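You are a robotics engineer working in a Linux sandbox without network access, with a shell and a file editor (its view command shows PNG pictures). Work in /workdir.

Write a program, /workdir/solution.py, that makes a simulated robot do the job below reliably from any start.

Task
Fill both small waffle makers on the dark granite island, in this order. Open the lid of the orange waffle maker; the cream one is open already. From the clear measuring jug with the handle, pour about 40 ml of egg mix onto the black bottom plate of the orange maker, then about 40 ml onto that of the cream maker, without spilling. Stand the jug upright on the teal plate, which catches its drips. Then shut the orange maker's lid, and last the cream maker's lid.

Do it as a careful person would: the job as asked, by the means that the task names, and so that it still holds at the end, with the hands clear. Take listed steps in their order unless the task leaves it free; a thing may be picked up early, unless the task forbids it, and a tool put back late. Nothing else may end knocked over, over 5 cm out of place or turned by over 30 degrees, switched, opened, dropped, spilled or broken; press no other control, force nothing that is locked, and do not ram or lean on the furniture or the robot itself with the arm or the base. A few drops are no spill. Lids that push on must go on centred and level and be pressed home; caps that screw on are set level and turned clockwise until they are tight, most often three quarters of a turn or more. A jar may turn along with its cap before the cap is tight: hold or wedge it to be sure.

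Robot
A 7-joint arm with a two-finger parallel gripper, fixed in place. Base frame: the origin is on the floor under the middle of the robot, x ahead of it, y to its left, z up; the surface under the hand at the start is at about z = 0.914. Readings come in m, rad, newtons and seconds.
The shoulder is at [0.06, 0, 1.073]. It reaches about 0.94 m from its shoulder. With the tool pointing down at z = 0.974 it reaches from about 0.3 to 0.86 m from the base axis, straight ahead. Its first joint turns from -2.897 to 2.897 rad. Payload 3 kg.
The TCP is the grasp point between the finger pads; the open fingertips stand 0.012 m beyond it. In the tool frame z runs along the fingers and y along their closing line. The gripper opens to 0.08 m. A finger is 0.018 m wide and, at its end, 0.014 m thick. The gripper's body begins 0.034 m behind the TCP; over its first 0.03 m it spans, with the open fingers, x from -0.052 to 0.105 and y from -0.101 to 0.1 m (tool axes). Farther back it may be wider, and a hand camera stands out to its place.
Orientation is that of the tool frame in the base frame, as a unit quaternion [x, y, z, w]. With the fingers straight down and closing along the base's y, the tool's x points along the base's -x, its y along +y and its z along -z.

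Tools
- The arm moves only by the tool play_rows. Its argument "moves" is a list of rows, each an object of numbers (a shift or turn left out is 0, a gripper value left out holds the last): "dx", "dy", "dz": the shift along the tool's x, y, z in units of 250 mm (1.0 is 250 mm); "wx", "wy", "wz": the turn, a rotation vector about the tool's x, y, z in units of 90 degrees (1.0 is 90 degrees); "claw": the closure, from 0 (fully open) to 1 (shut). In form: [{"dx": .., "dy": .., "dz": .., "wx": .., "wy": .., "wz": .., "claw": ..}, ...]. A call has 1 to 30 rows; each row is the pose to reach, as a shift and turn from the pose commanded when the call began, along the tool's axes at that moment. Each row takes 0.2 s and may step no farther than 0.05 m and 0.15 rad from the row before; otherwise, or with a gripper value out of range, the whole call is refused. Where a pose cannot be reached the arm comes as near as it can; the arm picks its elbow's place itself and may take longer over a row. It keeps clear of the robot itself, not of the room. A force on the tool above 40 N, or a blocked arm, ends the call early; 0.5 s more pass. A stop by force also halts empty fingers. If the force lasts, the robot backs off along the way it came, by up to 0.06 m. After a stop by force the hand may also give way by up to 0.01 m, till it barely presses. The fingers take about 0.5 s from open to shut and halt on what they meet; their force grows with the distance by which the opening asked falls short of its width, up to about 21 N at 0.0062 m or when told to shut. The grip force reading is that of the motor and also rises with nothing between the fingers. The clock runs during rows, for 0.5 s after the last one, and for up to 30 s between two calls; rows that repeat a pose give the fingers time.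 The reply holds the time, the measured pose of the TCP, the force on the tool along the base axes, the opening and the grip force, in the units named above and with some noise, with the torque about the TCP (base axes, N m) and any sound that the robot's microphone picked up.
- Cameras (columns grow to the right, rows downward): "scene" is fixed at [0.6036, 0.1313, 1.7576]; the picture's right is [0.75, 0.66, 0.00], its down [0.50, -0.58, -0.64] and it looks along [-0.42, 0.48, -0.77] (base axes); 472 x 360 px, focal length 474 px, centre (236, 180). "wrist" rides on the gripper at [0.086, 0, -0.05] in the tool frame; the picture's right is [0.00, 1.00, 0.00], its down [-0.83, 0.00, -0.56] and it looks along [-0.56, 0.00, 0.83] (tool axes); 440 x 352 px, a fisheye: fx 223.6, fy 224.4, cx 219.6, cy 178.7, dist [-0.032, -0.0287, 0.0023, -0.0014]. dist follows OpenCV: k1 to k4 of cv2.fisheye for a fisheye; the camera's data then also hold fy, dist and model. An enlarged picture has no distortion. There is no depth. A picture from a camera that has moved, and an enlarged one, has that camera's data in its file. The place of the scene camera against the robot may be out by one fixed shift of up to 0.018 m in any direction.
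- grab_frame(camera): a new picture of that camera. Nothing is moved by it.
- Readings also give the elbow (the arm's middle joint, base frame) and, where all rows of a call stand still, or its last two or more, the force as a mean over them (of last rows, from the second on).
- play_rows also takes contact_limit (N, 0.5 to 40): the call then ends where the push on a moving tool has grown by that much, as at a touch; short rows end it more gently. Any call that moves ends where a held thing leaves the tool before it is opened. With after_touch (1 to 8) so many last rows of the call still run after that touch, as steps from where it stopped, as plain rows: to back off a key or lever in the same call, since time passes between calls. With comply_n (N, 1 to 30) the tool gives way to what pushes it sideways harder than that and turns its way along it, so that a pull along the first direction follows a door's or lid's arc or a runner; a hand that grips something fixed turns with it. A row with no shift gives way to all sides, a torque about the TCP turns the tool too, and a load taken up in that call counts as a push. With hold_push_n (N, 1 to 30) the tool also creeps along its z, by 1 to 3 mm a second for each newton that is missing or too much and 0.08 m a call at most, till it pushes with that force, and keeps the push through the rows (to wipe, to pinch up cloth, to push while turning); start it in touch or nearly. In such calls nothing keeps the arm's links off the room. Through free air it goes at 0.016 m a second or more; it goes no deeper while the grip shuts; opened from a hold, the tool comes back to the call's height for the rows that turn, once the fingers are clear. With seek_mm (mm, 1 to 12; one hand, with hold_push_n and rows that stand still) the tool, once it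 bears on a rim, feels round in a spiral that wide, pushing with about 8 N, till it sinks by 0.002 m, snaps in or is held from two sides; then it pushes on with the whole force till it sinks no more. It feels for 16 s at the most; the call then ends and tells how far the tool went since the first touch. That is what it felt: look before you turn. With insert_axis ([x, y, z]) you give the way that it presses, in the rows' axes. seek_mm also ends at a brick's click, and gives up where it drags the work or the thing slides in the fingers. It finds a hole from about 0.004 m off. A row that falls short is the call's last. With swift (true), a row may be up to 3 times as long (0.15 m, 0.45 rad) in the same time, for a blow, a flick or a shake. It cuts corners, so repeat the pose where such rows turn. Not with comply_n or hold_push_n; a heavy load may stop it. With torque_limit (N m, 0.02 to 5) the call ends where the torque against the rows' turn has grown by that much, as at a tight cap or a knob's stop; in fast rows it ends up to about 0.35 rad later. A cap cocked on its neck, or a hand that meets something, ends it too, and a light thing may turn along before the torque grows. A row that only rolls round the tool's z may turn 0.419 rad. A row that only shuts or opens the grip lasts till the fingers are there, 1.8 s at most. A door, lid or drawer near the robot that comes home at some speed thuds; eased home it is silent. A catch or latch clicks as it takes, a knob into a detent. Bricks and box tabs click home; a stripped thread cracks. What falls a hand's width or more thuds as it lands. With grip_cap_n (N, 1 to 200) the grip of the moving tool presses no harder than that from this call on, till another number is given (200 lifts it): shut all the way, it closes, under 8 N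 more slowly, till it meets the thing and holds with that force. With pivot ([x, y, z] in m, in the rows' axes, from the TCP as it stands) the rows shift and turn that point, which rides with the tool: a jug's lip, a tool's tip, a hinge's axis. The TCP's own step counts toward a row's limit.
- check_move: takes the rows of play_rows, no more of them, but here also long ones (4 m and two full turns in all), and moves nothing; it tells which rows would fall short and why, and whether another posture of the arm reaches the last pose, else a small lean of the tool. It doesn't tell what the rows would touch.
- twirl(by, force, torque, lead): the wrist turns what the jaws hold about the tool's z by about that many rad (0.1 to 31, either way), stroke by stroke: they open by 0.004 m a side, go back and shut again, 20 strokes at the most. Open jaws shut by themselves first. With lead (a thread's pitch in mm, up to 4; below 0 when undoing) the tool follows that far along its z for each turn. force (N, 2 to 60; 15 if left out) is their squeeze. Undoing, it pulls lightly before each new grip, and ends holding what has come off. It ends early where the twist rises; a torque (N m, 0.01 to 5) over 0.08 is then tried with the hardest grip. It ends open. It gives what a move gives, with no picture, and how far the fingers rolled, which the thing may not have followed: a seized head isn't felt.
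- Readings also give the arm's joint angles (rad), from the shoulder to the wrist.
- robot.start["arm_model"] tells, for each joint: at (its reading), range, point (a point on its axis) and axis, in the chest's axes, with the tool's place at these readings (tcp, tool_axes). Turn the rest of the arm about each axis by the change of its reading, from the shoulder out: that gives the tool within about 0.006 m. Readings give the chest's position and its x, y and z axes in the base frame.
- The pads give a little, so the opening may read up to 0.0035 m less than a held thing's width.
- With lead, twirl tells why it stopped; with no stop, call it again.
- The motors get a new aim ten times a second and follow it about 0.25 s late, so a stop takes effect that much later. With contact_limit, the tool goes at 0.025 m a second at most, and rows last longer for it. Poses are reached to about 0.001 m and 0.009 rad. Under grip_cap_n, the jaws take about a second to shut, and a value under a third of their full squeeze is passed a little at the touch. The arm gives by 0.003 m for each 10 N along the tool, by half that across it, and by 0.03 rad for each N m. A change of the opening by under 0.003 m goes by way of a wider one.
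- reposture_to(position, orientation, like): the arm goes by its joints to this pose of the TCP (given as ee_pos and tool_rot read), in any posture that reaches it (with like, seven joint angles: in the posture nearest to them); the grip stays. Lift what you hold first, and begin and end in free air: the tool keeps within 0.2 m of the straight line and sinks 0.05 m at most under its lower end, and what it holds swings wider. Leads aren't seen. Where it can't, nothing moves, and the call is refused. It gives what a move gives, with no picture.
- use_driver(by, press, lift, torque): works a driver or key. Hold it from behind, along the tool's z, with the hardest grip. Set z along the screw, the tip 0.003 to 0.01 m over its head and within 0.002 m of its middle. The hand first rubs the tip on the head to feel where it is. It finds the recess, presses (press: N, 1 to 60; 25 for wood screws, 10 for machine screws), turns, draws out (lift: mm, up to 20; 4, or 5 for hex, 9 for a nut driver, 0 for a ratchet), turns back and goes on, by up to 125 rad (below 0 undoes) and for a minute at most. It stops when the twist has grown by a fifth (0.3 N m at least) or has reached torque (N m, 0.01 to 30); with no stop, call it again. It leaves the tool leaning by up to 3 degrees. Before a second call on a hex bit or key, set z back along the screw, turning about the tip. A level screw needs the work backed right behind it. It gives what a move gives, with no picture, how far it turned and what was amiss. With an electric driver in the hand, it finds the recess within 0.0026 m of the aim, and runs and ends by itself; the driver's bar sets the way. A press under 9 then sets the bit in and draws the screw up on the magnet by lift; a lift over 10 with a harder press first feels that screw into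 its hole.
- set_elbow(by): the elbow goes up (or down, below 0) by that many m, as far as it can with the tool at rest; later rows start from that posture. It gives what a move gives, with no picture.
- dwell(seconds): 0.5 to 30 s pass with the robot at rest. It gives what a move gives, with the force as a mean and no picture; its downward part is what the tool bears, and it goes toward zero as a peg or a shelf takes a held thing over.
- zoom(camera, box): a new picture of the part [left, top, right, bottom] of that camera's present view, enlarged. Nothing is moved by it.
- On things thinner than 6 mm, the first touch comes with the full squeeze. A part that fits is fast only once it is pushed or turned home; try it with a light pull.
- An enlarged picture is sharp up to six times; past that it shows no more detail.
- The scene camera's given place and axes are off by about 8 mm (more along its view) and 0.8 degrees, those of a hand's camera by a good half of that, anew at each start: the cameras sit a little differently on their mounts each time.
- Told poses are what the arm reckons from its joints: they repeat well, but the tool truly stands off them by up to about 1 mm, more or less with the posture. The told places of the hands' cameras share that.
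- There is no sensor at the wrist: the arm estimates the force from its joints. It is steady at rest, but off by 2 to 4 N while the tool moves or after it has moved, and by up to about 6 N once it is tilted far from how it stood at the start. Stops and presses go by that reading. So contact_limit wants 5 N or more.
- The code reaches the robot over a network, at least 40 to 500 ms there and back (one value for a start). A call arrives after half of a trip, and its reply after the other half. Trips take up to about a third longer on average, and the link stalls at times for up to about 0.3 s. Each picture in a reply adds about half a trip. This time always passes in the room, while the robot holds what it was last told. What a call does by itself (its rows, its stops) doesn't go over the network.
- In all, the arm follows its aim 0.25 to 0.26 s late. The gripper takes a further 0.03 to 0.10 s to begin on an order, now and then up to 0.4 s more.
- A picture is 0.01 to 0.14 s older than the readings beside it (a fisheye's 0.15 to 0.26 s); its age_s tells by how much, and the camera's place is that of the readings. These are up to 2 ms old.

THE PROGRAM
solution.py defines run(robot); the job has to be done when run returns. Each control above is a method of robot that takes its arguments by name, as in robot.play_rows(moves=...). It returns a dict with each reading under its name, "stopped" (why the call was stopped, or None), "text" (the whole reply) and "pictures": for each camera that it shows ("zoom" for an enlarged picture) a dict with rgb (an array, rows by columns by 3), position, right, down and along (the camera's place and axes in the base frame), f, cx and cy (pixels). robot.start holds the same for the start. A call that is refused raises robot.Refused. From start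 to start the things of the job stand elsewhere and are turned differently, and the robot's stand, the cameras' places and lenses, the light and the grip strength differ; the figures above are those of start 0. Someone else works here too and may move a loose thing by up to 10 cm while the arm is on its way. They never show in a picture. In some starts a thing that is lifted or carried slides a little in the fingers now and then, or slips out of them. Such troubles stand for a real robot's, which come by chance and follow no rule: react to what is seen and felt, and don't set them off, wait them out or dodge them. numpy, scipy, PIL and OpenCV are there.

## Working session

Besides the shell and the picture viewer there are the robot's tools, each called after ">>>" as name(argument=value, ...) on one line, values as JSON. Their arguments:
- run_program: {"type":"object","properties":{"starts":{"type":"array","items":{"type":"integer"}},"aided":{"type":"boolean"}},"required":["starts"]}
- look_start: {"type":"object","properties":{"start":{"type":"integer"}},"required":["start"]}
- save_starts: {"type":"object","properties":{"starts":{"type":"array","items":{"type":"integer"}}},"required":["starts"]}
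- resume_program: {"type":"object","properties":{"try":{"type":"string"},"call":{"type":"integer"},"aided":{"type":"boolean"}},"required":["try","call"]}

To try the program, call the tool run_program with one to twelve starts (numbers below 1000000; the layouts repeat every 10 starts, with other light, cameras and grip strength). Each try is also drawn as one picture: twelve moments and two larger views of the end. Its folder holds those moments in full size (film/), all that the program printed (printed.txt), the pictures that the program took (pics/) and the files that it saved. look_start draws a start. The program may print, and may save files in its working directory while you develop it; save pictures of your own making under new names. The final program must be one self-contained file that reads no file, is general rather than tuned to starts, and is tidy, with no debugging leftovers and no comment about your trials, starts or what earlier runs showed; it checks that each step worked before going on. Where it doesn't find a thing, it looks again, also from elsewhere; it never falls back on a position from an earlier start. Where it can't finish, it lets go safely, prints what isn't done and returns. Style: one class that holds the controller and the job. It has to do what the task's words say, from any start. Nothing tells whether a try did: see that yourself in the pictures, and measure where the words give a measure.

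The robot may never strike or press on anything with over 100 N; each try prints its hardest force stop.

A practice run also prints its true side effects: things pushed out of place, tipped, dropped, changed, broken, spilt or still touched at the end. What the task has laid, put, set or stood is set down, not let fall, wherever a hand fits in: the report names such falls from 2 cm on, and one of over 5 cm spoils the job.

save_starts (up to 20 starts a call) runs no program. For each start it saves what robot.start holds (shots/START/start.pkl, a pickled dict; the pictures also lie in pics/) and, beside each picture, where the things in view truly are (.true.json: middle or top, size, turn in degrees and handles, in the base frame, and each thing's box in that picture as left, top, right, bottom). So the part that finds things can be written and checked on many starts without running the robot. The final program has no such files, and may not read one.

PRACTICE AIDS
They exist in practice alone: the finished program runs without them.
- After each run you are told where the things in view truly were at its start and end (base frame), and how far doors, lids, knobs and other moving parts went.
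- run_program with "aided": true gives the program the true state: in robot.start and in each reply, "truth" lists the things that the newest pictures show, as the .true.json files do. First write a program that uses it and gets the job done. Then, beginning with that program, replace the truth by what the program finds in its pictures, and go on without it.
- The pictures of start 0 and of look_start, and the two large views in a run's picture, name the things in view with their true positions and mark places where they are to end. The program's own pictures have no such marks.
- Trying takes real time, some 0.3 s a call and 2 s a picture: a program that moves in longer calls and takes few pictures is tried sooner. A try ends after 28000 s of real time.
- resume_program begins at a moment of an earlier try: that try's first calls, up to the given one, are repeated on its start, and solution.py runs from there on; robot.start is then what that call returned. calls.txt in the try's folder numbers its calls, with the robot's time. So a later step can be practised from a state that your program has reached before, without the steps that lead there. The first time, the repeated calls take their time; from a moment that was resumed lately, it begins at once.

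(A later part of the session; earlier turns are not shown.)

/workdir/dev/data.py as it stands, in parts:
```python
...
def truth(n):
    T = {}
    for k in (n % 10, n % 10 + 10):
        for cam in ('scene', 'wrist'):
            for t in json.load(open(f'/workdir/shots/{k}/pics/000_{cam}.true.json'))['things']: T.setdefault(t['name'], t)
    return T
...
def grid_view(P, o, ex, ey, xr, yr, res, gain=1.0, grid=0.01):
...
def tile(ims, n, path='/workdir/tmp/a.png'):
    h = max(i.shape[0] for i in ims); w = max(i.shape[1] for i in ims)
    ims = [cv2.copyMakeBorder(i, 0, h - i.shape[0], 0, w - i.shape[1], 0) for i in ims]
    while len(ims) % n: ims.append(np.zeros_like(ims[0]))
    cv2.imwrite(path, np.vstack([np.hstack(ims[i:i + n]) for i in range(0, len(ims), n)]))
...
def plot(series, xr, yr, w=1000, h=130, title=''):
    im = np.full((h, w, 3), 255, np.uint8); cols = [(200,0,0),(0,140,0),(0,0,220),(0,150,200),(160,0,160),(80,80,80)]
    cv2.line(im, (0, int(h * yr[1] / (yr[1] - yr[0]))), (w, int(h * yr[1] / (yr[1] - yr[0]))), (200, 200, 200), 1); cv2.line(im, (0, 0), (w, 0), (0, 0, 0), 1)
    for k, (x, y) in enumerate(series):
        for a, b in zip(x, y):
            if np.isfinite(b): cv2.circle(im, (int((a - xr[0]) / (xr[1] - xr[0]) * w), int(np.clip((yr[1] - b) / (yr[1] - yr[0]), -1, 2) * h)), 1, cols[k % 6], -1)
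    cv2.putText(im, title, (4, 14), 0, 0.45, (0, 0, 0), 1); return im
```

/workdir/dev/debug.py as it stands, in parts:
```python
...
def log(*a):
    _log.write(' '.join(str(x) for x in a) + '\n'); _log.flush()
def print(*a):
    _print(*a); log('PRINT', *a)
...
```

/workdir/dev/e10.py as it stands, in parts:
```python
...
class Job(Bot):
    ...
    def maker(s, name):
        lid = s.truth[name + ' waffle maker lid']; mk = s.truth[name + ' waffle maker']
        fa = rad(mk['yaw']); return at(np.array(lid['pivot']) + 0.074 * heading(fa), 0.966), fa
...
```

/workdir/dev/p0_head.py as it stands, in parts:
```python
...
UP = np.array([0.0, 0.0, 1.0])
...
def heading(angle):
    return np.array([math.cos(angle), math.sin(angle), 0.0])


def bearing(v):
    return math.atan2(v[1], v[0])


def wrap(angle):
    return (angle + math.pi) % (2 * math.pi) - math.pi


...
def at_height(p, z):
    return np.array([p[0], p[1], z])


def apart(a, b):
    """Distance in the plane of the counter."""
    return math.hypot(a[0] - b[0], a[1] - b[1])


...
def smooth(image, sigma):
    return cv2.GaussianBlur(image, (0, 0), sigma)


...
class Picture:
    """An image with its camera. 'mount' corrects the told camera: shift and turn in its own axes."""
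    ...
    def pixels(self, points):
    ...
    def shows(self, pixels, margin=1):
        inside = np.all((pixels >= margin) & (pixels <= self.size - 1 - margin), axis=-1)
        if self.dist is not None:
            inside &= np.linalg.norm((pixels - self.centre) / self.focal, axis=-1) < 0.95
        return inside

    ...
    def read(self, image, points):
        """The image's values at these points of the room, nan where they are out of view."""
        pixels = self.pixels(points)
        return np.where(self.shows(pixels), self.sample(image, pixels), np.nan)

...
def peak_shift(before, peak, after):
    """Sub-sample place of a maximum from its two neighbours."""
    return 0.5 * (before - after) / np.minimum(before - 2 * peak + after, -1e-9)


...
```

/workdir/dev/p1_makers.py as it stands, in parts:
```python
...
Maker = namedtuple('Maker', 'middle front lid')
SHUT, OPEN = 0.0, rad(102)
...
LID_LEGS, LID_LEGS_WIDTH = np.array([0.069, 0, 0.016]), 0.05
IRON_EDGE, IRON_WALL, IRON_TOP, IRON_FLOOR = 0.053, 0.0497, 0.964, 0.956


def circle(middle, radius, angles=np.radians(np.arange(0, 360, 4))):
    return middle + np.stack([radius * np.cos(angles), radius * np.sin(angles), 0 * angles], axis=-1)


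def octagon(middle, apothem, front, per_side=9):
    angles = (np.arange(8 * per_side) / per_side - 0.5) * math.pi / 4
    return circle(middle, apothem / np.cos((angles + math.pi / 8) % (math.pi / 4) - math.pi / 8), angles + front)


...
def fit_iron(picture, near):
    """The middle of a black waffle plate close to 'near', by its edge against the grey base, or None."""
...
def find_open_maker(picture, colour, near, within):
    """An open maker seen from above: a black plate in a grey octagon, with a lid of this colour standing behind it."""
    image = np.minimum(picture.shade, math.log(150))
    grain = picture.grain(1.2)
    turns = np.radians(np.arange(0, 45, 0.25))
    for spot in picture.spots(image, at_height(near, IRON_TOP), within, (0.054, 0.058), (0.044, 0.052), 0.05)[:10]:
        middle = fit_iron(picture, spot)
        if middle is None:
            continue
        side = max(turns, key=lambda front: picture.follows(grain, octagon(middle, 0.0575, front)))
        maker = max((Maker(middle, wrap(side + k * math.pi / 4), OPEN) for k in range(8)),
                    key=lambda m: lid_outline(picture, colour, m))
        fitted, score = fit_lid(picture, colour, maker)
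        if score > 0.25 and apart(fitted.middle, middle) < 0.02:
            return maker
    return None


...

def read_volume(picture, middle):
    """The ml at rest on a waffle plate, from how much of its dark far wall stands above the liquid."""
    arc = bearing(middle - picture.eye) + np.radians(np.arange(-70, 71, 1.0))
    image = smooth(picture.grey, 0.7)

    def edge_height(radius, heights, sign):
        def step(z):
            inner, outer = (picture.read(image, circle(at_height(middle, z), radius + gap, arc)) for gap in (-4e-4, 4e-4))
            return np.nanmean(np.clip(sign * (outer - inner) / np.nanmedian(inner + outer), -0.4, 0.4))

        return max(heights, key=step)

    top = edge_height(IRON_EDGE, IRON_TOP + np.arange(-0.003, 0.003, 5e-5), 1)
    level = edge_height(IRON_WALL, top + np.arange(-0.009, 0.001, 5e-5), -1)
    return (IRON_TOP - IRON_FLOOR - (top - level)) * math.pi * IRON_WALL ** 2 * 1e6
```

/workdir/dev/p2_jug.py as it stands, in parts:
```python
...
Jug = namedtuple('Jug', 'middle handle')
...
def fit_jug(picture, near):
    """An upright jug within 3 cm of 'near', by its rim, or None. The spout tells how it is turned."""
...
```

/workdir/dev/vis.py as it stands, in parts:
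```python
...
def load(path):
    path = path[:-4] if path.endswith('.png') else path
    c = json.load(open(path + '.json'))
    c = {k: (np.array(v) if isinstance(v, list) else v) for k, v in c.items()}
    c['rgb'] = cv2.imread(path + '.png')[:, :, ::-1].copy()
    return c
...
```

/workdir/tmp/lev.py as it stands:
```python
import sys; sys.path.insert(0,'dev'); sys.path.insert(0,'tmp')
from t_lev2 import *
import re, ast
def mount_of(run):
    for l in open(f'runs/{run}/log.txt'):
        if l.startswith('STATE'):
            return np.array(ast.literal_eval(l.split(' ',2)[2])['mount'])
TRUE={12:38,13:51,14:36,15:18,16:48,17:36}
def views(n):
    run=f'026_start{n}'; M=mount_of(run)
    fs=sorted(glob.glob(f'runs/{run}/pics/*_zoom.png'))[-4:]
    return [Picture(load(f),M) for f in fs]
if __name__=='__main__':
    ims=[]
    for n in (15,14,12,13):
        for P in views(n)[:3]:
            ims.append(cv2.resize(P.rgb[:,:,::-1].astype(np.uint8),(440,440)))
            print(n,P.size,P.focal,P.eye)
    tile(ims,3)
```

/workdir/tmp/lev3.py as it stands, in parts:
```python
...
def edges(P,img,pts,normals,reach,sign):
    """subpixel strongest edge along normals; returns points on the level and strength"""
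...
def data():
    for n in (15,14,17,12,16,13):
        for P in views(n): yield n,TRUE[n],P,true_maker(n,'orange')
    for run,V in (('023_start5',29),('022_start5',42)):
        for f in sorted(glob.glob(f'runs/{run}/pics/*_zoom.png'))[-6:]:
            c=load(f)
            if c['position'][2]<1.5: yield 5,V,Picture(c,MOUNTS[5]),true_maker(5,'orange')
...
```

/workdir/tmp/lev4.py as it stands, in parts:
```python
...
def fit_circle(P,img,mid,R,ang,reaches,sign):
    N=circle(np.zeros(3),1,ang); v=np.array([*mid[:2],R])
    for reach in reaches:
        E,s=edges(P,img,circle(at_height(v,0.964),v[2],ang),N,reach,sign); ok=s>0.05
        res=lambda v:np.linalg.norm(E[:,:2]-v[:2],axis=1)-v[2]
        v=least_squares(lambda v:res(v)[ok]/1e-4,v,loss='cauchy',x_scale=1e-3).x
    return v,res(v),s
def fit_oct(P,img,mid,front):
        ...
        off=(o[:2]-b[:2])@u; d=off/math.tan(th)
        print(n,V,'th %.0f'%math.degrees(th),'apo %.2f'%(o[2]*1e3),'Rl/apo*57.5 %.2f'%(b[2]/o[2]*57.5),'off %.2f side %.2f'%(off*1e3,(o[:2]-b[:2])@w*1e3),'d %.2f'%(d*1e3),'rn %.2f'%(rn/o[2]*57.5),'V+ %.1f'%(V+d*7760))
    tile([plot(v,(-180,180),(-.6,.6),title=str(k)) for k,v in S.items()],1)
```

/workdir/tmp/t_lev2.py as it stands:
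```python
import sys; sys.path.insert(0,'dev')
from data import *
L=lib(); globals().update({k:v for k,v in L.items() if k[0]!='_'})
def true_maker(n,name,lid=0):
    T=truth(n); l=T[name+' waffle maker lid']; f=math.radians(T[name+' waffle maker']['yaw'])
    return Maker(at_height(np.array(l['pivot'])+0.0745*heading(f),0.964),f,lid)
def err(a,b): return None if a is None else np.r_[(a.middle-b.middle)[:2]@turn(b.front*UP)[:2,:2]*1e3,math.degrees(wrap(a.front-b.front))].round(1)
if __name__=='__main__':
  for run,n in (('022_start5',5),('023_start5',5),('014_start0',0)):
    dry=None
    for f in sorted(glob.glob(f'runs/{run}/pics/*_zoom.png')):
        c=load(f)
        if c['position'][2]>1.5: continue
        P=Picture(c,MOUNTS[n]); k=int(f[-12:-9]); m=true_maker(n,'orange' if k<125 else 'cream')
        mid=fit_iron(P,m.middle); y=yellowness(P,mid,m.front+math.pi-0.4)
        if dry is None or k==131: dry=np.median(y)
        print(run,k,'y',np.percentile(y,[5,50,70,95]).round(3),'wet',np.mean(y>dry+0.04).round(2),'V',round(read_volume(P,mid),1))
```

```bash
cd /workdir; cp -r dev tmp/dev_026; python3 - <<'EOF'
s=open('dev/p1_makers.py').read()
s=s[:s.index('def read_volume')]+'''def fit_edge(picture, outline, start):
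    """Fit an outline, bright inside and dark outside, to a fraction of a pixel.

    'outline' gives points and their outward directions for the values to be fitted, which are lengths.
    Returns those values and the share of the points that agree.
    """
    image, values = smooth(picture.grey, 0.6), np.array(start)
    for reach in (0.003, 0.0015, 0.0008):
        points, outward = outline(values)
        steps = np.arange(-reach, reach, 1e-4)
        profiles = picture.read(image, points[:, None] + steps[:, None] * outward[:, None])
        fall = np.nan_to_num(-ndimage.gaussian_filter1d(profiles, 4, axis=1, order=1))
        rows, best = np.arange(len(points)), 1 + fall[:, 1:-1].argmax(axis=1)
        shifts = np.clip(peak_shift(*(fall[rows, best + k] for k in (-1, 0, 1))), -1, 1)
        edge = points + (steps[best] + 1e-4 * shifts)[:, None] * outward

        def misses(v):
            return np.sum((edge - outline(v)[0]) * outward, axis=1) / 1e-4

        for loss in ('soft_l1', 'cauchy'):
            values = least_squares(misses, values, loss=loss, x_scale=1e-3).x
    return values, np.mean(np.abs(misses(values)) < 1.5)


def read_volume(picture, maker):
    """The ml at rest on a waffle plate, or None where no clear level shows.

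    The lower the liquid stands in the well, the smaller its disc looks within the maker's octagon, and the more
    it seems shifted toward the camera. Both signs have to agree.
    """
    away = bearing(maker.middle - picture.eye)
    sides = maker.front + np.arange(8) * math.pi / 4
    sides = np.repeat(sides[np.cos(sides - away) < 0.35], 30)
    along = np.resize(np.linspace(-0.019, 0.019, 30), len(sides))[:, None]

    def base(v):
        outward = circle(np.zeros(3), 1, sides + v[3] / BASE_APOTHEM)
        return at_height(v, IRON_TOP) + v[2] * outward + along * np.cross(UP, outward), outward

    def disc(v):
        outward = circle(np.zeros(3), 1, away + np.radians(np.arange(-110, 111)))
        return at_height(v, IRON_TOP) + v[2] * outward, outward

    (*middle, apothem, _), base_share = fit_edge(picture, base, [*maker.middle[:2], BASE_APOTHEM, 0])
    scale = apothem / BASE_APOTHEM
    (*centre, radius), disc_share = fit_edge(picture, disc, [*(middle - 0.001 * heading(away)[:2]), 0.049 * scale])
    height, shift = (picture.eye[2] - IRON_TOP) / scale, np.subtract(middle, centre) @ heading(away)[:2]
    by_shift = height * shift / (apart(middle, picture.eye) - shift)
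    by_size = (WELL_RADIUS - radius / scale) / (radius / scale / height + WELL_TAPER)
    if DEBUG is not None: DEBUG.append((by_shift, radius / scale, height, base_share, disc_share, by_size))
    if min(base_share, disc_share) < 0.5 or abs(by_shift - by_size) > 0.001:
        return None
    return WELL_VOLUME - ML_PER_METRE * (by_shift + 2 * by_size) / 3
DEBUG = None
'''
s=s.replace("IRON_EDGE, IRON_WALL, IRON_TOP, IRON_FLOOR = 0.053, 0.0497, 0.964, 0.956\n","BASE_APOTHEM, IRON_EDGE, IRON_TOP, IRON_FLOOR = 0.0575, 0.053, 0.964, 0.956\nWELL_RADIUS, WELL_TAPER, WELL_VOLUME, ML_PER_METRE = 0.0498, 0.07, 58.5, 7760\n").replace("octagon(middle, 0.0575, front)","octagon(middle, BASE_APOTHEM, front)")
open('dev/p1_makers.py','w').write(s)
EOF
cat > tmp/lev5.py <<'EOF'
import sys; sys.path.insert(0,'tmp')
from lev3 import *
L['DEBUG']=D=[]; rows=[]
rng=np.random.default_rng(0)
for n,V,P,m in data():
    th=math.atan2(apart(P.eye,m.middle),P.eye[2]-.964)
    if th<0.28: continue
    mid=fit_iron(P,m.middle)
    r=read_volume(P,m._replace(middle=mid,front=m.front+rng.normal()*0.02)); d=D[-1]
    print(n,V,'th %.0f'%math.degrees(th),r and round(r,1),'shift %.2f size %.2f'%(d[0]*1e3,d[5]*1e3),'share %.2f %.2f'%d[3:5])
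    rows.append((V,*d))
R=np.array(rows); ok=R[:,4]>0.5; R=R[ok]
a=np.polyfit(R[:,0],R[:,1],1); print('V0',-a[1]/a[0],'ml/m',-1/a[0],'rms',np.std(R[:,1]-np.polyval(a,R[:,0]))/a[0])
d=np.polyval(a,R[:,0]); true_r=R[:,2]*(1+d/R[:,3]); b=np.polyfit(d,true_r,1); print(b,np.std(true_r-np.polyval(b,d))/0.25/a[0])
EOF
python3 tmp/lev5.py
```

```text
15 18 th 20 17.8 shift 5.21 size 5.26 share 1.00 0.95
15 18 th 24 17.6 shift 5.20 size 5.30 share 1.00 0.94
15 18 th 18 17.7 shift 5.16 size 5.30 share 0.88 0.99
14 36 th 20 39.3 shift 2.30 size 2.57 share 0.99 0.97
14 36 th 24 39.1 shift 2.28 size 2.61 share 1.00 0.93
14 36 th 18 39.3 shift 2.27 size 2.57 share 0.83 0.97
17 36 th 19 11.6 shift 5.98 size 6.07 share 0.79 0.97
17 36 th 23 None shift 4.57 size 5.70 share 0.75 0.71
17 36 th 17 38.6 shift 2.41 size 2.65 share 0.84 1.00
12 38 th 23 35.4 shift 2.87 size 3.04 share 0.85 0.93
12 38 th 26 None shift 4.48 size 5.93 share 0.73 0.93
12 38 th 21 35.6 shift 2.87 size 2.98 share 0.68 0.93
16 48 th 21 None shift 3.25 size 4.52 share 0.69 0.94
16 48 th 24 None shift 3.04 size 4.64 share 0.72 0.94
16 48 th 19 47.1 shift 1.25 size 1.58 share 0.71 0.92
13 51 th 22 29.0 shift 3.20 size 4.10 share 0.69 0.93
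13 51 th 26 None shift 2.83 size 4.17 share 0.73 0.92
13 51 th 20 28.5 shift 3.47 size 4.07 share 0.68 0.93
5 29 th 20 -1.5 shift 7.99 size 7.60 share 0.73 0.96
5 29 th 34 None shift 5.25 size 7.10 share 0.73 0.97
5 42 th 20 11.9 shift 6.34 size 5.85 share 0.75 0.97
5 42 th 34 None shift 3.54 size 5.32 share 0.73 0.83
V0 85.11161558717552 ml/m 12238.1207024404 rms -16.94891886603733
[0.0108 0.0493] -18.544147217024573
```

```bash
cd /workdir; cat > tmp/lev6.py <<'EOF'
import sys; sys.path.insert(0,'tmp')
from lev4 import *
ims=[]
for n,V,P,m in data():
    th=math.atan2(apart(P.eye,m.middle),P.eye[2]-.964)
    if not 0.33<th<0.405: continue
    mid=fit_iron(P,m.middle); img=smooth(P.grey,0.6); a0=bearing(mid-P.eye)
    o,r,s,ang=fit_oct(P,img,mid,m.front)
    k=np.repeat(np.arange(8),150); along=np.tile(np.linspace(-0.0238,0.0238,150),8)
    N=circle(np.zeros(3),1,o[3]+k*math.pi/4); T=np.cross(UP,N)
    X=np.array([at_height(o,0.964)+(o[2]+d)*N+along[:,None]*T for d in np.arange(0.005,-0.005,-1e-4)])
    u=P.pixels(X).astype(np.float32)
    im=cv2.remap(P.rgb[:,:,::-1].copy(),u[...,0],u[...,1],cv2.INTER_CUBIC).clip(0,255).astype(np.uint8)
    im[50,::10]=(0,255,0)
    for j in range(8): cv2.putText(im,'%d %.0f'%(n,math.degrees(wrap(o[3]+j*math.pi/4-a0))),(j*150+5,12),0,0.45,(0,0,255),1)
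    ims.append(im)
tile(ims,1)
EOF
python3 tmp/lev6.py
```

```text
(no output)
```

View /workdir/tmp/a.png

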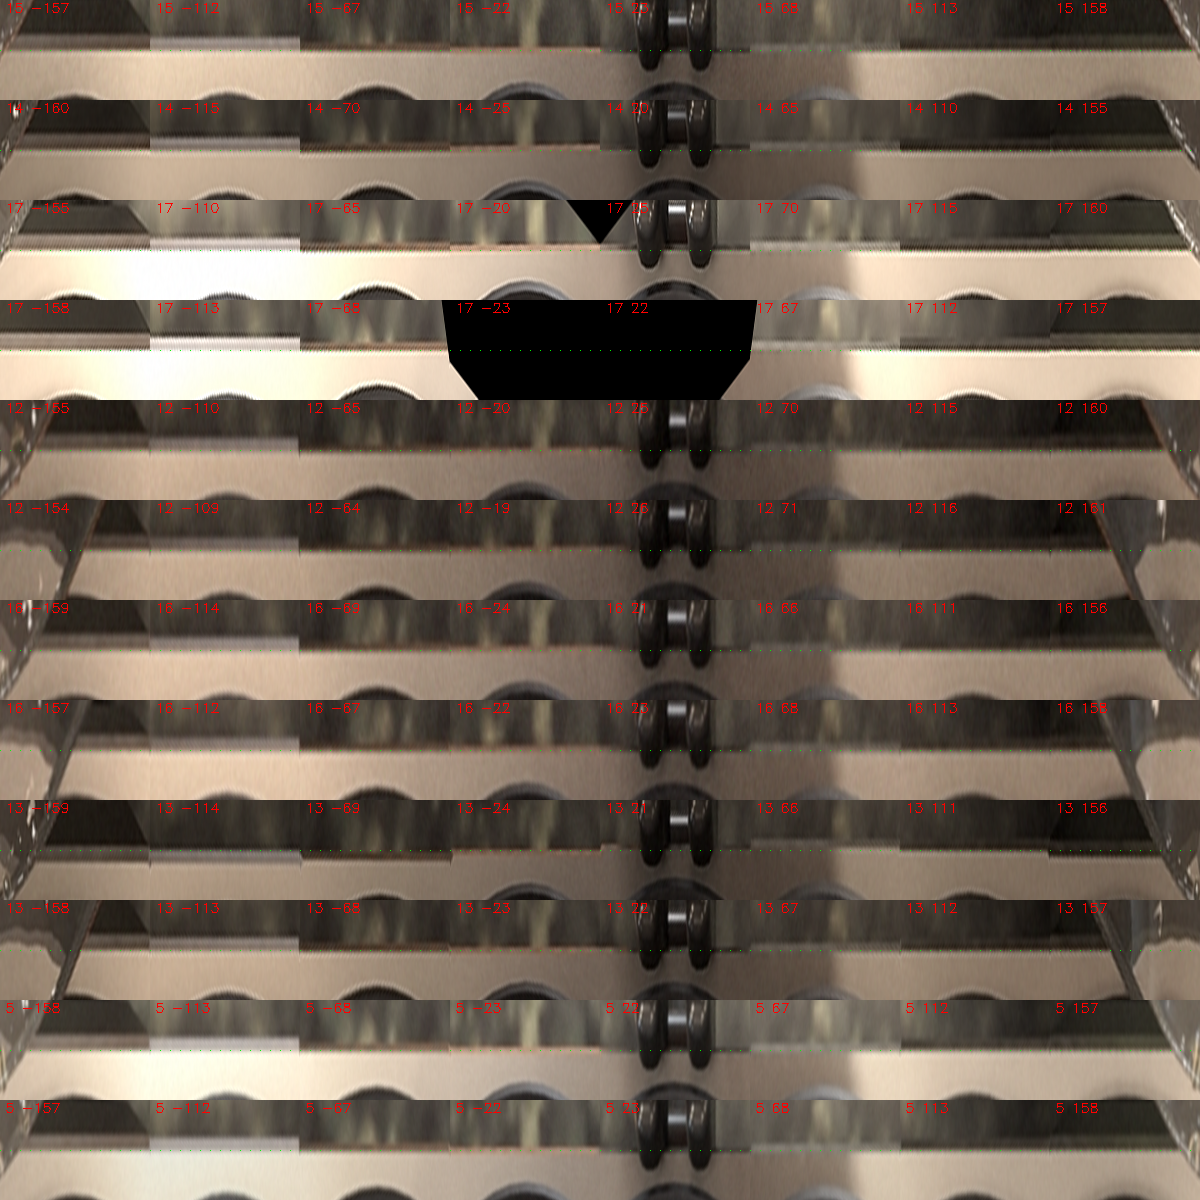

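```bash
cd /workdir; cat > tmp/lev7.py <<'EOF'
import sys; sys.path.insert(0,'tmp')
from lev4 import *
S={};rows=[]
for n,V,P,m in data():
    th=math.atan2(apart(P.eye,m.middle),P.eye[2]-.964)
    if th<0.28: continue
    mid=fit_iron(P,m.middle); img=smooth(P.grey,0.6); a0=bearing(mid-P.eye); u=heading(a0)[:2]; w=heading(a0+math.pi/2)[:2]
    o,r,s,ang=fit_oct(P,img,mid,m.front)
    b,rb,sb=fit_circle(P,img,at_height(mid,0.964)-0.001*heading(a0),0.0493,a0+np.radians(np.arange(-110,110.1)),(0.004,0.002,0.001),-1)
    rel=np.radians(np.arange(80,280.1))
    g,rg,sg=fit_circle(P,img,at_height(b,0.964)+0.001*heading(a0),0.053*b[2]/0.0492,a0+rel,(0.002,0.001),1)
    rel=np.radians(np.arange(0,360)); N=circle(np.zeros(3),1,a0+rel); E,s=edges(P,img,circle(at_height(g,0.964),g[2],a0+rel),N,0.0015,1)
    S.setdefault((n,V),[]).append((np.degrees(rel),1e3*(np.linalg.norm(E[:,:2]-g[:2],axis=1)-g[2])))
    off=(g[:2]-b[:2])@u; d=off/math.tan(th)
    print(n,V,'th %.0f'%math.degrees(th),'Rg/apo %.2f'%(g[2]/o[2]*57.5),'g-o %.2f %.2f'%((g[:2]-o[:2])@u*1e3,(g[:2]-o[:2])@w*1e3),'Rl/Rg*53 %.2f'%(b[2]/g[2]*53),'side %.2f'%((g[:2]-b[:2])@w*1e3),'d %.2f'%(d*1e3),'V+ %.1f'%(V+d*7760),'Vr %.1f'%((b[2]/g[2]*53-49)/0.034-V))
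tile([plot(v,(0,360),(-.8,.8),title=str(k)) for k,v in S.items()],1)
EOF
python3 tmp/lev7.py
```

```text
15 18 th 20 Rg/apo 53.57 g-o 0.62 -0.01 Rl/Rg*53 47.91 side -0.02 d 7.06 V+ 72.8 Vr -49.9
15 18 th 24 Rg/apo 53.58 g-o 0.63 -0.02 Rl/Rg*53 47.92 side -0.07 d 6.67 V+ 69.7 Vr -49.9
15 18 th 18 Rg/apo 53.58 g-o 0.61 -0.00 Rl/Rg*53 47.89 side -0.00 d 7.18 V+ 73.7 Vr -50.6
14 36 th 20 Rg/apo 53.57 g-o 0.51 -0.04 Rl/Rg*53 48.53 side -0.10 d 4.20 V+ 68.6 Vr -49.7
14 36 th 24 Rg/apo 53.55 g-o 0.52 -0.05 Rl/Rg*53 48.58 side -0.12 d 3.74 V+ 65.0 Vr -48.4
14 36 th 18 Rg/apo 53.61 g-o 0.58 -0.03 Rl/Rg*53 48.50 side -0.05 d 4.68 V+ 72.3 Vr -50.8
17 36 th 19 Rg/apo 53.57 g-o 0.50 -0.02 Rl/Rg*53 48.51 side -0.05 d 4.27 V+ 69.1 Vr -50.3
17 36 th 23 Rg/apo 53.60 g-o 0.57 -0.03 Rl/Rg*53 48.53 side -0.07 d 4.01 V+ 67.2 Vr -49.8
17 36 th 17 Rg/apo 53.60 g-o 0.49 -0.00 Rl/Rg*53 48.51 side -0.02 d 4.44 V+ 70.5 Vr -50.4
12 38 th 23 Rg/apo 53.37 g-o 0.45 -0.01 Rl/Rg*53 48.73 side -0.06 d 3.76 V+ 67.2 Vr -45.9
12 38 th 26 Rg/apo 53.35 g-o 0.38 -0.03 Rl/Rg*53 48.79 side -0.07 d 3.50 V+ 65.1 Vr -44.3
12 38 th 21 Rg/apo 53.44 g-o 0.60 -0.03 Rl/Rg*53 48.70 side -0.04 d 4.19 V+ 70.5 Vr -46.8
16 48 th 21 Rg/apo 53.41 g-o 0.49 -0.01 Rl/Rg*53 49.06 side -0.02 d 2.43 V+ 66.8 Vr -46.1
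16 48 th 24 Rg/apo 53.37 g-o 0.41 -0.01 Rl/Rg*53 49.10 side -0.03 d 2.16 V+ 64.7 Vr -45.1
16 48 th 19 Rg/apo 53.43 g-o 0.60 -0.01 Rl/Rg*53 49.03 side -0.01 d 2.89 V+ 70.4 Vr -47.1
13 51 th 22 Rg/apo 53.13 g-o 1.06 0.67 Rl/Rg*53 49.08 side -0.02 d 2.48 V+ 70.2 Vr -48.6
13 51 th 26 Rg/apo 53.47 g-o 0.44 -0.03 Rl/Rg*53 49.13 side -0.05 d 2.03 V+ 66.8 Vr -47.0
13 51 th 20 Rg/apo 53.54 g-o 0.62 -0.02 Rl/Rg*53 49.04 side -0.02 d 2.89 V+ 73.4 Vr -49.8
5 29 th 20 Rg/apo 53.49 g-o 0.60 -0.01 Rl/Rg*53 48.35 side 0.01 d 5.56 V+ 72.2 Vr -48.2
5 29 th 34 Rg/apo 53.19 g-o 0.06 -0.05 Rl/Rg*53 48.59 side -0.05 d 4.17 V+ 61.3 Vr -41.0
5 42 th 20 Rg/apo 53.48 g-o 0.56 -0.02 Rl/Rg*53 48.79 side 0.02 d 3.93 V+ 72.5 Vr -48.1
5 42 th 34 Rg/apo 53.18 g-o 0.03 -0.05 Rl/Rg*53 49.04 side -0.07 d 2.48 V+ 61.3 Vr -40.8
```

View /workdir/tmp/a.png

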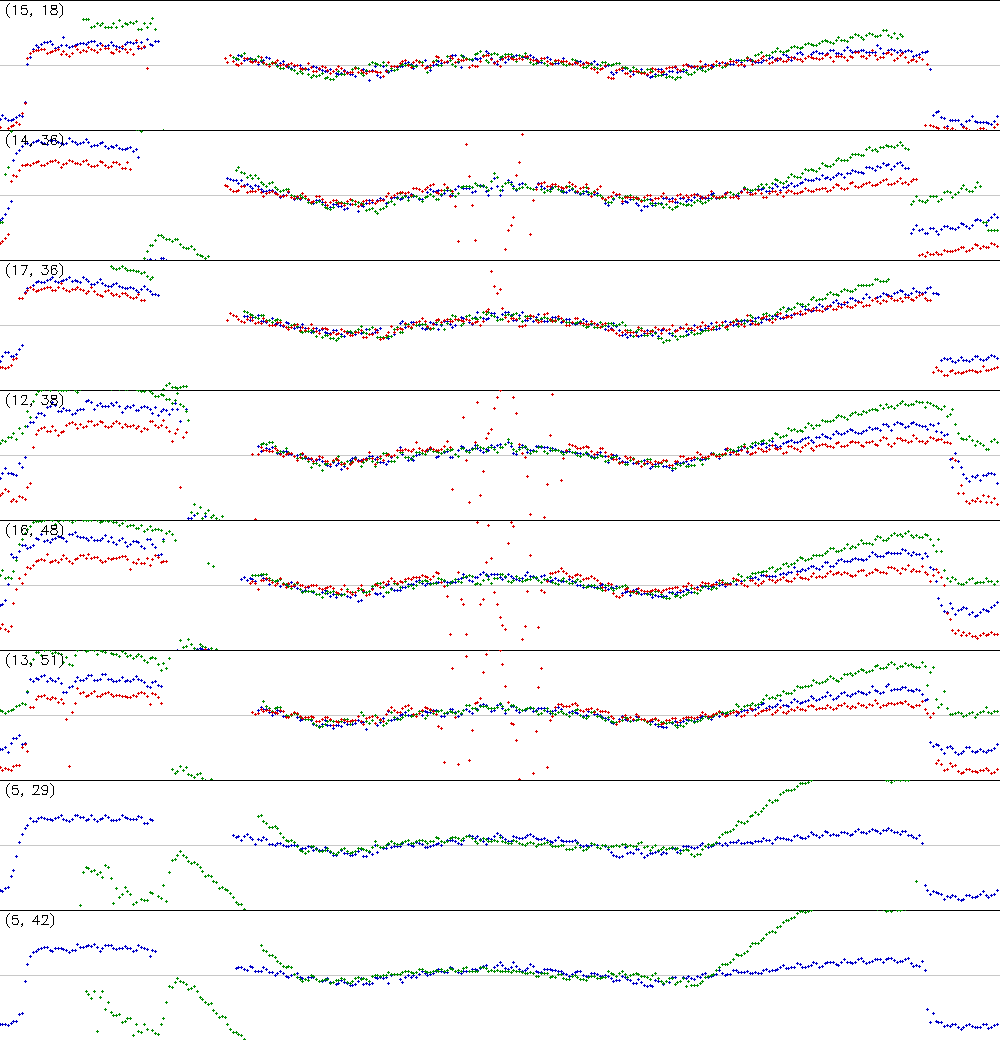

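```bash
cd /workdir; python3 - <<'EOF'
s=open('dev/p1_makers.py').read()
s=s[:s.index('def fit_edge')]+'''def fit_edge(picture, outline, start, reaches):
    """Fit an outline to an edge in the picture, to a fraction of a pixel.

    'outline' gives, for the lengths that are fitted, points and their directions toward the edge's dark side.
    Returns those lengths and the share of the points that agree.
    """
    image, values = smooth(picture.grey, 0.6), np.array(start)
    for reach in reaches:
        points, darkward = outline(values)
        steps = np.arange(-reach - 0.001, reach + 0.001, 1e-4)
        profiles = picture.read(image, points[:, None] + steps[:, None] * darkward[:, None])
        fall = np.nan_to_num(-ndimage.gaussian_filter1d(profiles, 3, axis=1, order=1))
        rows, best = np.arange(len(points)), 10 + fall[:, 10:-10].argmax(axis=1)
        before, peak, after = (fall[rows, best + k] for k in (-1, 0, 1))
        clear = (peak > np.maximum(before, after)) & (peak > 0.2 * np.percentile(peak, 75))
        edge = points + (steps[best] + 1e-4 * clear * peak_shift(before, peak, after))[:, None] * darkward

        def misses(v):
            return clear * np.sum((edge - outline(v)[0]) * darkward, axis=1) / 1e-4

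        for loss in ('soft_l1', 'cauchy'):
            values = least_squares(misses, values, loss=loss, x_scale=1e-3).x
    return values, np.mean(clear & (np.abs(misses(values)) < 2))


def read_volume(picture, maker):
    """The ml at rest on a waffle plate, or None where no clear level shows.

    The lower the liquid stands in the well, the smaller its disc looks within the maker's octagon, and the more
    it seems shifted toward the camera. Both signs have to agree.
    """
    away = bearing(maker.middle - picture.eye)
    ahead = heading(away)[:2]
    sides = np.repeat(maker.front + np.radians([0, 45, -45, 90, -90, 135, -135]), 30)
    along = np.resize(np.linspace(-0.019, 0.019, 30), len(sides))[:, None]

    def arc(toward, sign):
        outward = circle(np.zeros(3), 1, toward + np.radians(np.arange(-105, 106)))
        return lambda v: (at_height(v, IRON_TOP) + v[2] * outward, sign * outward)

    def base(v):
        outward = circle(np.zeros(3), 1, sides + v[3] / BASE_APOTHEM)
        return at_height(v, IRON_TOP) + v[2] * outward + along * np.cross(UP, outward), outward

    ring, _ = fit_edge(picture, arc(away + math.pi, -1), [*maker.middle[:2], IRON_EDGE], (0.003, 0.0015, 0.0008))
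    start = [*(ring[:2] - 0.0005 * ahead), ring[2] * BASE_APOTHEM / IRON_EDGE, 0]
    (*middle, apothem, _), base_share = fit_edge(picture, base, start, (0.0007, 0.0005))
    scale = apothem / BASE_APOTHEM
    (*centre, radius), disc_share = fit_edge(picture, arc(away, 1), [*(middle - 0.001 * ahead), 0.049 * scale], (0.003, 0.001))
    height, shift = (picture.eye[2] - IRON_TOP) / scale, np.subtract(middle, centre) @ ahead
    by_shift = height * shift / (apart(middle, picture.eye) - shift)
    by_size = (WELL_RADIUS - radius / scale) / (radius / scale / height + WELL_TAPER)
    if DEBUG is not None: DEBUG.append((by_shift, radius / scale, height, base_share, disc_share, by_size))
    if min(base_share, disc_share) < 0.45 or abs(by_shift - by_size) > 0.001:
        return None
    return WELL_VOLUME - ML_PER_METRE * (by_shift + by_size) / 2
DEBUG = None
'''
s=s.replace("0.0575, 0.053, 0.964, 0.956","0.0575, 0.0535, 0.964, 0.956")
open('dev/p1_makers.py','w').write(s)
EOF
python3 tmp/lev5.py
```

```text
15 18 th 20 17.9 shift 5.24 size 5.22 share 0.81 0.95
15 18 th 24 18.6 shift 5.14 size 5.14 share 0.76 0.88
15 18 th 18 18.3 shift 5.14 size 5.23 share 0.73 0.97
14 36 th 20 39.2 shift 2.37 size 2.60 share 0.75 0.97
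14 36 th 24 39.2 shift 2.35 size 2.63 share 0.76 0.93
14 36 th 18 38.9 shift 2.41 size 2.63 share 0.63 0.97
17 36 th 19 37.9 shift 2.53 size 2.79 share 0.78 0.94
17 36 th 23 38.1 shift 2.51 size 2.74 share 0.77 0.66
17 36 th 17 38.0 shift 2.52 size 2.75 share 0.69 0.98
12 38 th 23 36.3 shift 2.82 size 2.89 share 0.78 0.91
12 38 th 26 36.0 shift 2.91 size 2.87 share 0.63 0.92
12 38 th 21 None shift 2.78 size 3.30 share 0.42 0.92
16 48 th 21 49.0 shift 1.15 size 1.30 share 0.77 0.94
16 48 th 24 None shift 1.39 size 1.74 share 0.45 0.93
16 48 th 19 47.2 shift 1.34 size 1.58 share 0.60 0.93
13 51 th 22 49.0 shift 1.38 size 1.06 share 0.62 0.92
13 51 th 26 50.0 shift 1.24 size 0.96 share 0.54 0.91
13 51 th 20 None shift 0.41 size 2.13 share 0.24 0.93
5 29 th 20 27.6 shift 4.15 size 3.81 share 0.77 0.95
5 29 th 34 27.6 shift 4.17 size 3.80 share 0.76 0.97
5 42 th 20 41.0 shift 2.46 size 2.05 share 0.79 0.96
5 42 th 34 40.7 shift 2.48 size 2.12 share 0.76 0.80
V0 59.24345157009893 ml/m 8093.837649564842 rms -2.6798124585642444
[-0.0755  0.0498] -1.2611755363615975
```

```bash
cd /workdir; cat > tmp/lev8.py <<'EOF'
import sys; sys.path.insert(0,'tmp')
from lev import *
L['DEBUG']=D=[]
for run in ['025_start5']+[f'026_start{n}' for n in (12,13,14,15,16,17)]:
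    M=mount_of(run); log=open(f'runs/{run}/log.txt').read()
    ms=[Maker(np.array([float(a),float(b),0.964]),math.radians(float(c)),OPEN) for a,b,c in re.findall(r'approach Maker\(([-\d.]+),([-\d.]+),([-\d.]+)',log)]
    out=[]
    for f in sorted(glob.glob(f'runs/{run}/pics/*_zoom.png')):
        P=Picture(load(f),M)
        m=min(ms,key=lambda m:np.linalg.norm(P.pixels(m.middle)-P.size/2))
        if np.linalg.norm(P.pixels(m.middle)-P.size/2)>60 or P.focal[0]<450: continue
        th=math.atan2(apart(P.eye,m.middle),P.eye[2]-.964)
        if th<0.28: continue
        mid=fit_iron(P,m.middle); r=read_volume(P,m._replace(middle=mid)); d=D[-1]
        print(run,f[-12:-9],'th %.0f'%math.degrees(th),r and round(r,1),'shift %.2f size %.2f'%(d[0]*1e3,d[5]*1e3),'share %.2f %.2f'%d[3:5])
    print('   true',TRUE.get(int(run[9:])), [ '%s>%s'%t for t in re.findall(r'tip \[.*\] ([\d.]+) -> ([\d.]+)',log)][-6:])
EOF
python3 tmp/lev8.py
```

```text
025_start5 157 th 21 17.5 shift 5.41 size 5.17 share 0.84 0.97
025_start5 169 th 21 31.4 shift 3.61 size 3.39 share 0.74 0.97
025_start5 180 th 21 39.4 shift 2.55 size 2.37 share 0.73 0.97
025_start5 237 th 21 16.4 shift 5.62 size 5.23 share 0.80 0.93
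025_start5 249 th 21 28.4 shift 4.03 size 3.72 share 0.75 0.93
025_start5 260 th 21 35.0 shift 3.22 size 2.84 share 0.78 0.94
   true None ['72.74>72.90', '73.40>73.37', '72.55>72.46', '74.55>74.57', '73.05>72.97', '75.05>75.14']
026_start12 113 th 22 -11.4 shift 9.22 size 8.81 share 0.87 0.66
026_start12 167 th 22 16.2 shift 5.46 size 5.45 share 0.86 0.95
026_start12 178 th 22 36.7 shift 2.78 size 2.84 share 0.78 0.91
026_start12 183 th 26 37.2 shift 2.80 size 2.69 share 0.86 0.91
026_start12 186 th 20 37.4 shift 2.72 size 2.73 share 0.68 0.92
   true 38 ['68.04>67.82', '68.32>68.85', '69.22>69.15', '69.51>69.64', '69.28>68.90', '71.28>71.54']
026_start13 120 th 22 -10.6 shift 9.22 size 8.59 share 0.84 0.80
026_start13 154 th 22 20.2 shift 5.09 size 4.79 share 0.80 0.91
026_start13 166 th 22 39.1 shift 2.66 size 2.34 share 0.76 0.91
026_start13 177 th 22 51.0 shift 1.16 size 0.77 share 0.74 0.92
026_start13 182 th 26 51.0 shift 1.15 size 0.78 share 0.82 0.91
026_start13 185 th 20 50.7 shift 1.16 size 0.85 share 0.64 0.93
   true 51 ['69.27>69.52', '70.02>70.08', '69.44>69.20', '71.44>71.64', '70.37>70.09', '72.37>72.63']
026_start14 118 th 20 -9.0 shift 8.91 size 8.49 share 0.76 0.89
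026_start14 149 th 21 24.5 shift 4.23 size 4.52 share 0.75 0.97
026_start14 161 th 21 39.2 shift 2.37 size 2.60 share 0.75 0.97
026_start14 165 th 24 39.2 shift 2.35 size 2.63 share 0.76 0.93
026_start14 168 th 19 38.9 shift 2.41 size 2.63 share 0.63 0.97
   true 36 ['67.01>67.09', '68.15>68.11', '69.28>69.28', '69.78>69.66', '68.59>68.16', '70.59>70.81']
026_start15 118 th 20 -10.1 shift 9.20 size 8.48 share 0.78 0.86
026_start15 151 th 20 17.9 shift 5.24 size 5.22 share 0.80 0.95
026_start15 156 th 25 18.6 shift 5.14 size 5.14 share 0.76 0.88
026_start15 159 th 19 18.3 shift 5.14 size 5.23 share 0.73 0.97
   true 18 ['65.46>65.24', '66.44>66.57', '67.07>67.25', '67.72>67.84', '68.34>68.31', '68.56>68.67']
026_start16 118 th 21 -9.0 shift 8.55 size 8.85 share 0.81 0.70
026_start16 148 th 21 19.7 shift 4.91 size 5.10 share 0.79 0.92
026_start16 160 th 21 40.0 shift 2.29 size 2.48 share 0.80 0.93
026_start16 171 th 21 49.1 shift 1.13 size 1.29 share 0.78 0.94
026_start16 176 th 24 48.7 shift 1.22 size 1.30 share 0.80 0.93
026_start16 179 th 19 48.4 shift 1.20 size 1.42 share 0.70 0.93
   true 48 ['68.78>68.87', '69.37>69.33', '69.07>68.87', '71.07>70.82', '69.35>69.12', '71.35>71.47']
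026_start17 138 th 19 -8.8 shift 8.94 size 8.40 share 0.80 0.89
026_start17 168 th 19 18.0 shift 5.10 size 5.35 share 0.79 0.95
026_start17 180 th 19 None shift 4.67 size 6.16 share 0.79 0.88
026_start17 191 th 19 38.0 shift 2.51 size 2.77 share 0.78 0.94
026_start17 196 th 23 38.2 shift 2.51 size 2.74 share 0.76 0.64
026_start17 199 th 18 38.0 shift 2.52 size 2.76 share 0.69 0.97
   true 36 ['68.58>68.60', '68.98>69.12', '67.45>67.17', '69.45>69.46', '68.21>67.87', '70.21>70.46']
```

```bash
cd /workdir; python3 - <<'EOF'
import sys; sys.path.insert(0,'tmp')
from lev import *
tile([cv2.imread(f'runs/026_start17/pics/{k}_zoom.png') for k in ('168','180','191')],3)
EOF
```

```text
(no output)
```

View /workdir/tmp/a.png

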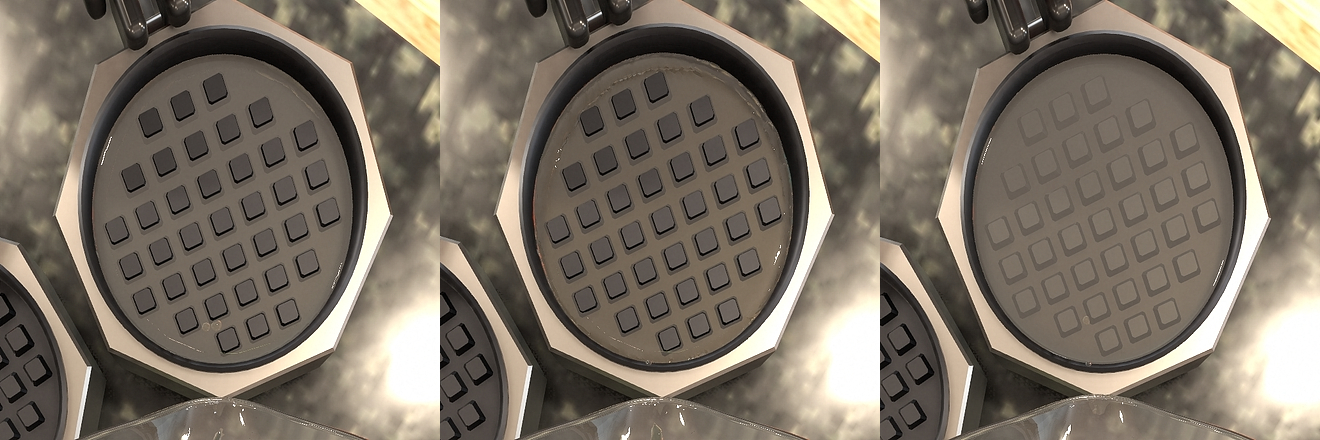

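```bash
cd /workdir; cat > tmp/jug1.py <<'EOF'
import sys; sys.path.insert(0,'tmp')
from lev import *
def true_jug(n):
    j=truth(n)['measuring jug']; h=math.radians(j['yaw'])
    return Jug(at_height(np.array(j['centre'])-0.0145*heading(h),0.914),h)
def jug_views():
    for run in ['025_start5']+[f'026_start{n}' for n in range(10,20)]:
        n=int(run[9:]); M=mount_of(run); J=true_jug(n); k=0
        for f in sorted(glob.glob(f'runs/{run}/pics/*_zoom.png'))[:(4 if n in(17,19) else 2)]:
            P=Picture(load(f),M); yield n,f[-12:-9],P,J
if __name__=='__main__':
    ims=[]
    for n,k,P,J in jug_views():
        j=fit_jug(P,J.middle+[0.005,-0.004,0])
        print(n,k,P.size,P.focal[0],j and ((j.middle-J.middle)[:2]*1e3).round(1),j and round(math.degrees(wrap(j.handle-J.handle)),1))
        if n in (5,12,16,17,19,10):
            mid=j.middle if j else J.middle
            ims.append(grid_view(P,at_height(mid,0.914+0.14),heading(J.handle),heading(J.handle+math.pi/2),(-0.08,0.12),(-0.07,0.07),0.0005,1.3))
    tile(ims,4)
EOF
python3 tmp/jug1.py
```

```text
5 070 [440 440] 624.1 [-0.  -0.1] 1.0
5 077 [440 440] 227.1 [-1.7 -1.2] 1.1
10 070 [440 440] 600.7 [-0.6  0.3] 0.5
10 078 [440 440] 213.6 [ 0.1 -0.8] 0.0
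11 064 [440 440] 605.8 [-0.2  0.1] -3.6
11 071 [440 440] 210.8 [-2.   1.6] 0.9
12 065 [440 440] 616.4 [ 0.5 -0.5] -2.2
12 073 [440 440] 228.8 [-2.  -2.5] 1.4
13 069 [440 440] 612.7 [ 0.1 -0.4] -2.8
13 077 [440 440] 225.5 [-0.4 -2.6] -0.4
14 065 [440 440] 618.0 [-0.8  1.2] 1.1
14 073 [440 440] 230.1 [-0.2  1.5] 0.5
15 067 [440 440] 620.2 [-0.6 -1. ] 1.8
15 075 [440 440] 227.3 [ 0.8 -0. ] 0.6
16 067 [440 440] 639.3 [-0.6  1.2] 0.3
16 075 [440 440] 233.3 [ 2.7 -2. ] -0.4
17 066 [440 440] 647.0 [0.5 0.8] 1.8
17 073 [440 440] 247.4 [2.9 0.4] 153.0
17 085 [440 440] 647.0 [0.7 0.3] 2.1
17 093 [440 440] 246.1 [2.9 0.4] 1.0
18 063 [440 440] 617.0 [-1.2 -0.5] -3.5
18 072 [440 440] 230.0 [0.5 0. ] -0.3
19 066 [440 440] 624.6 [-1.1 -0.2] 3.9
19 075 [440 440] 228.8 [ 1.6 -0.3] -49.7
19 088 [440 440] 626.3 [-0.9 -0. ] 4.7
19 097 [440 440] 231.8 [ 0.9 -0. ] -176.0
```

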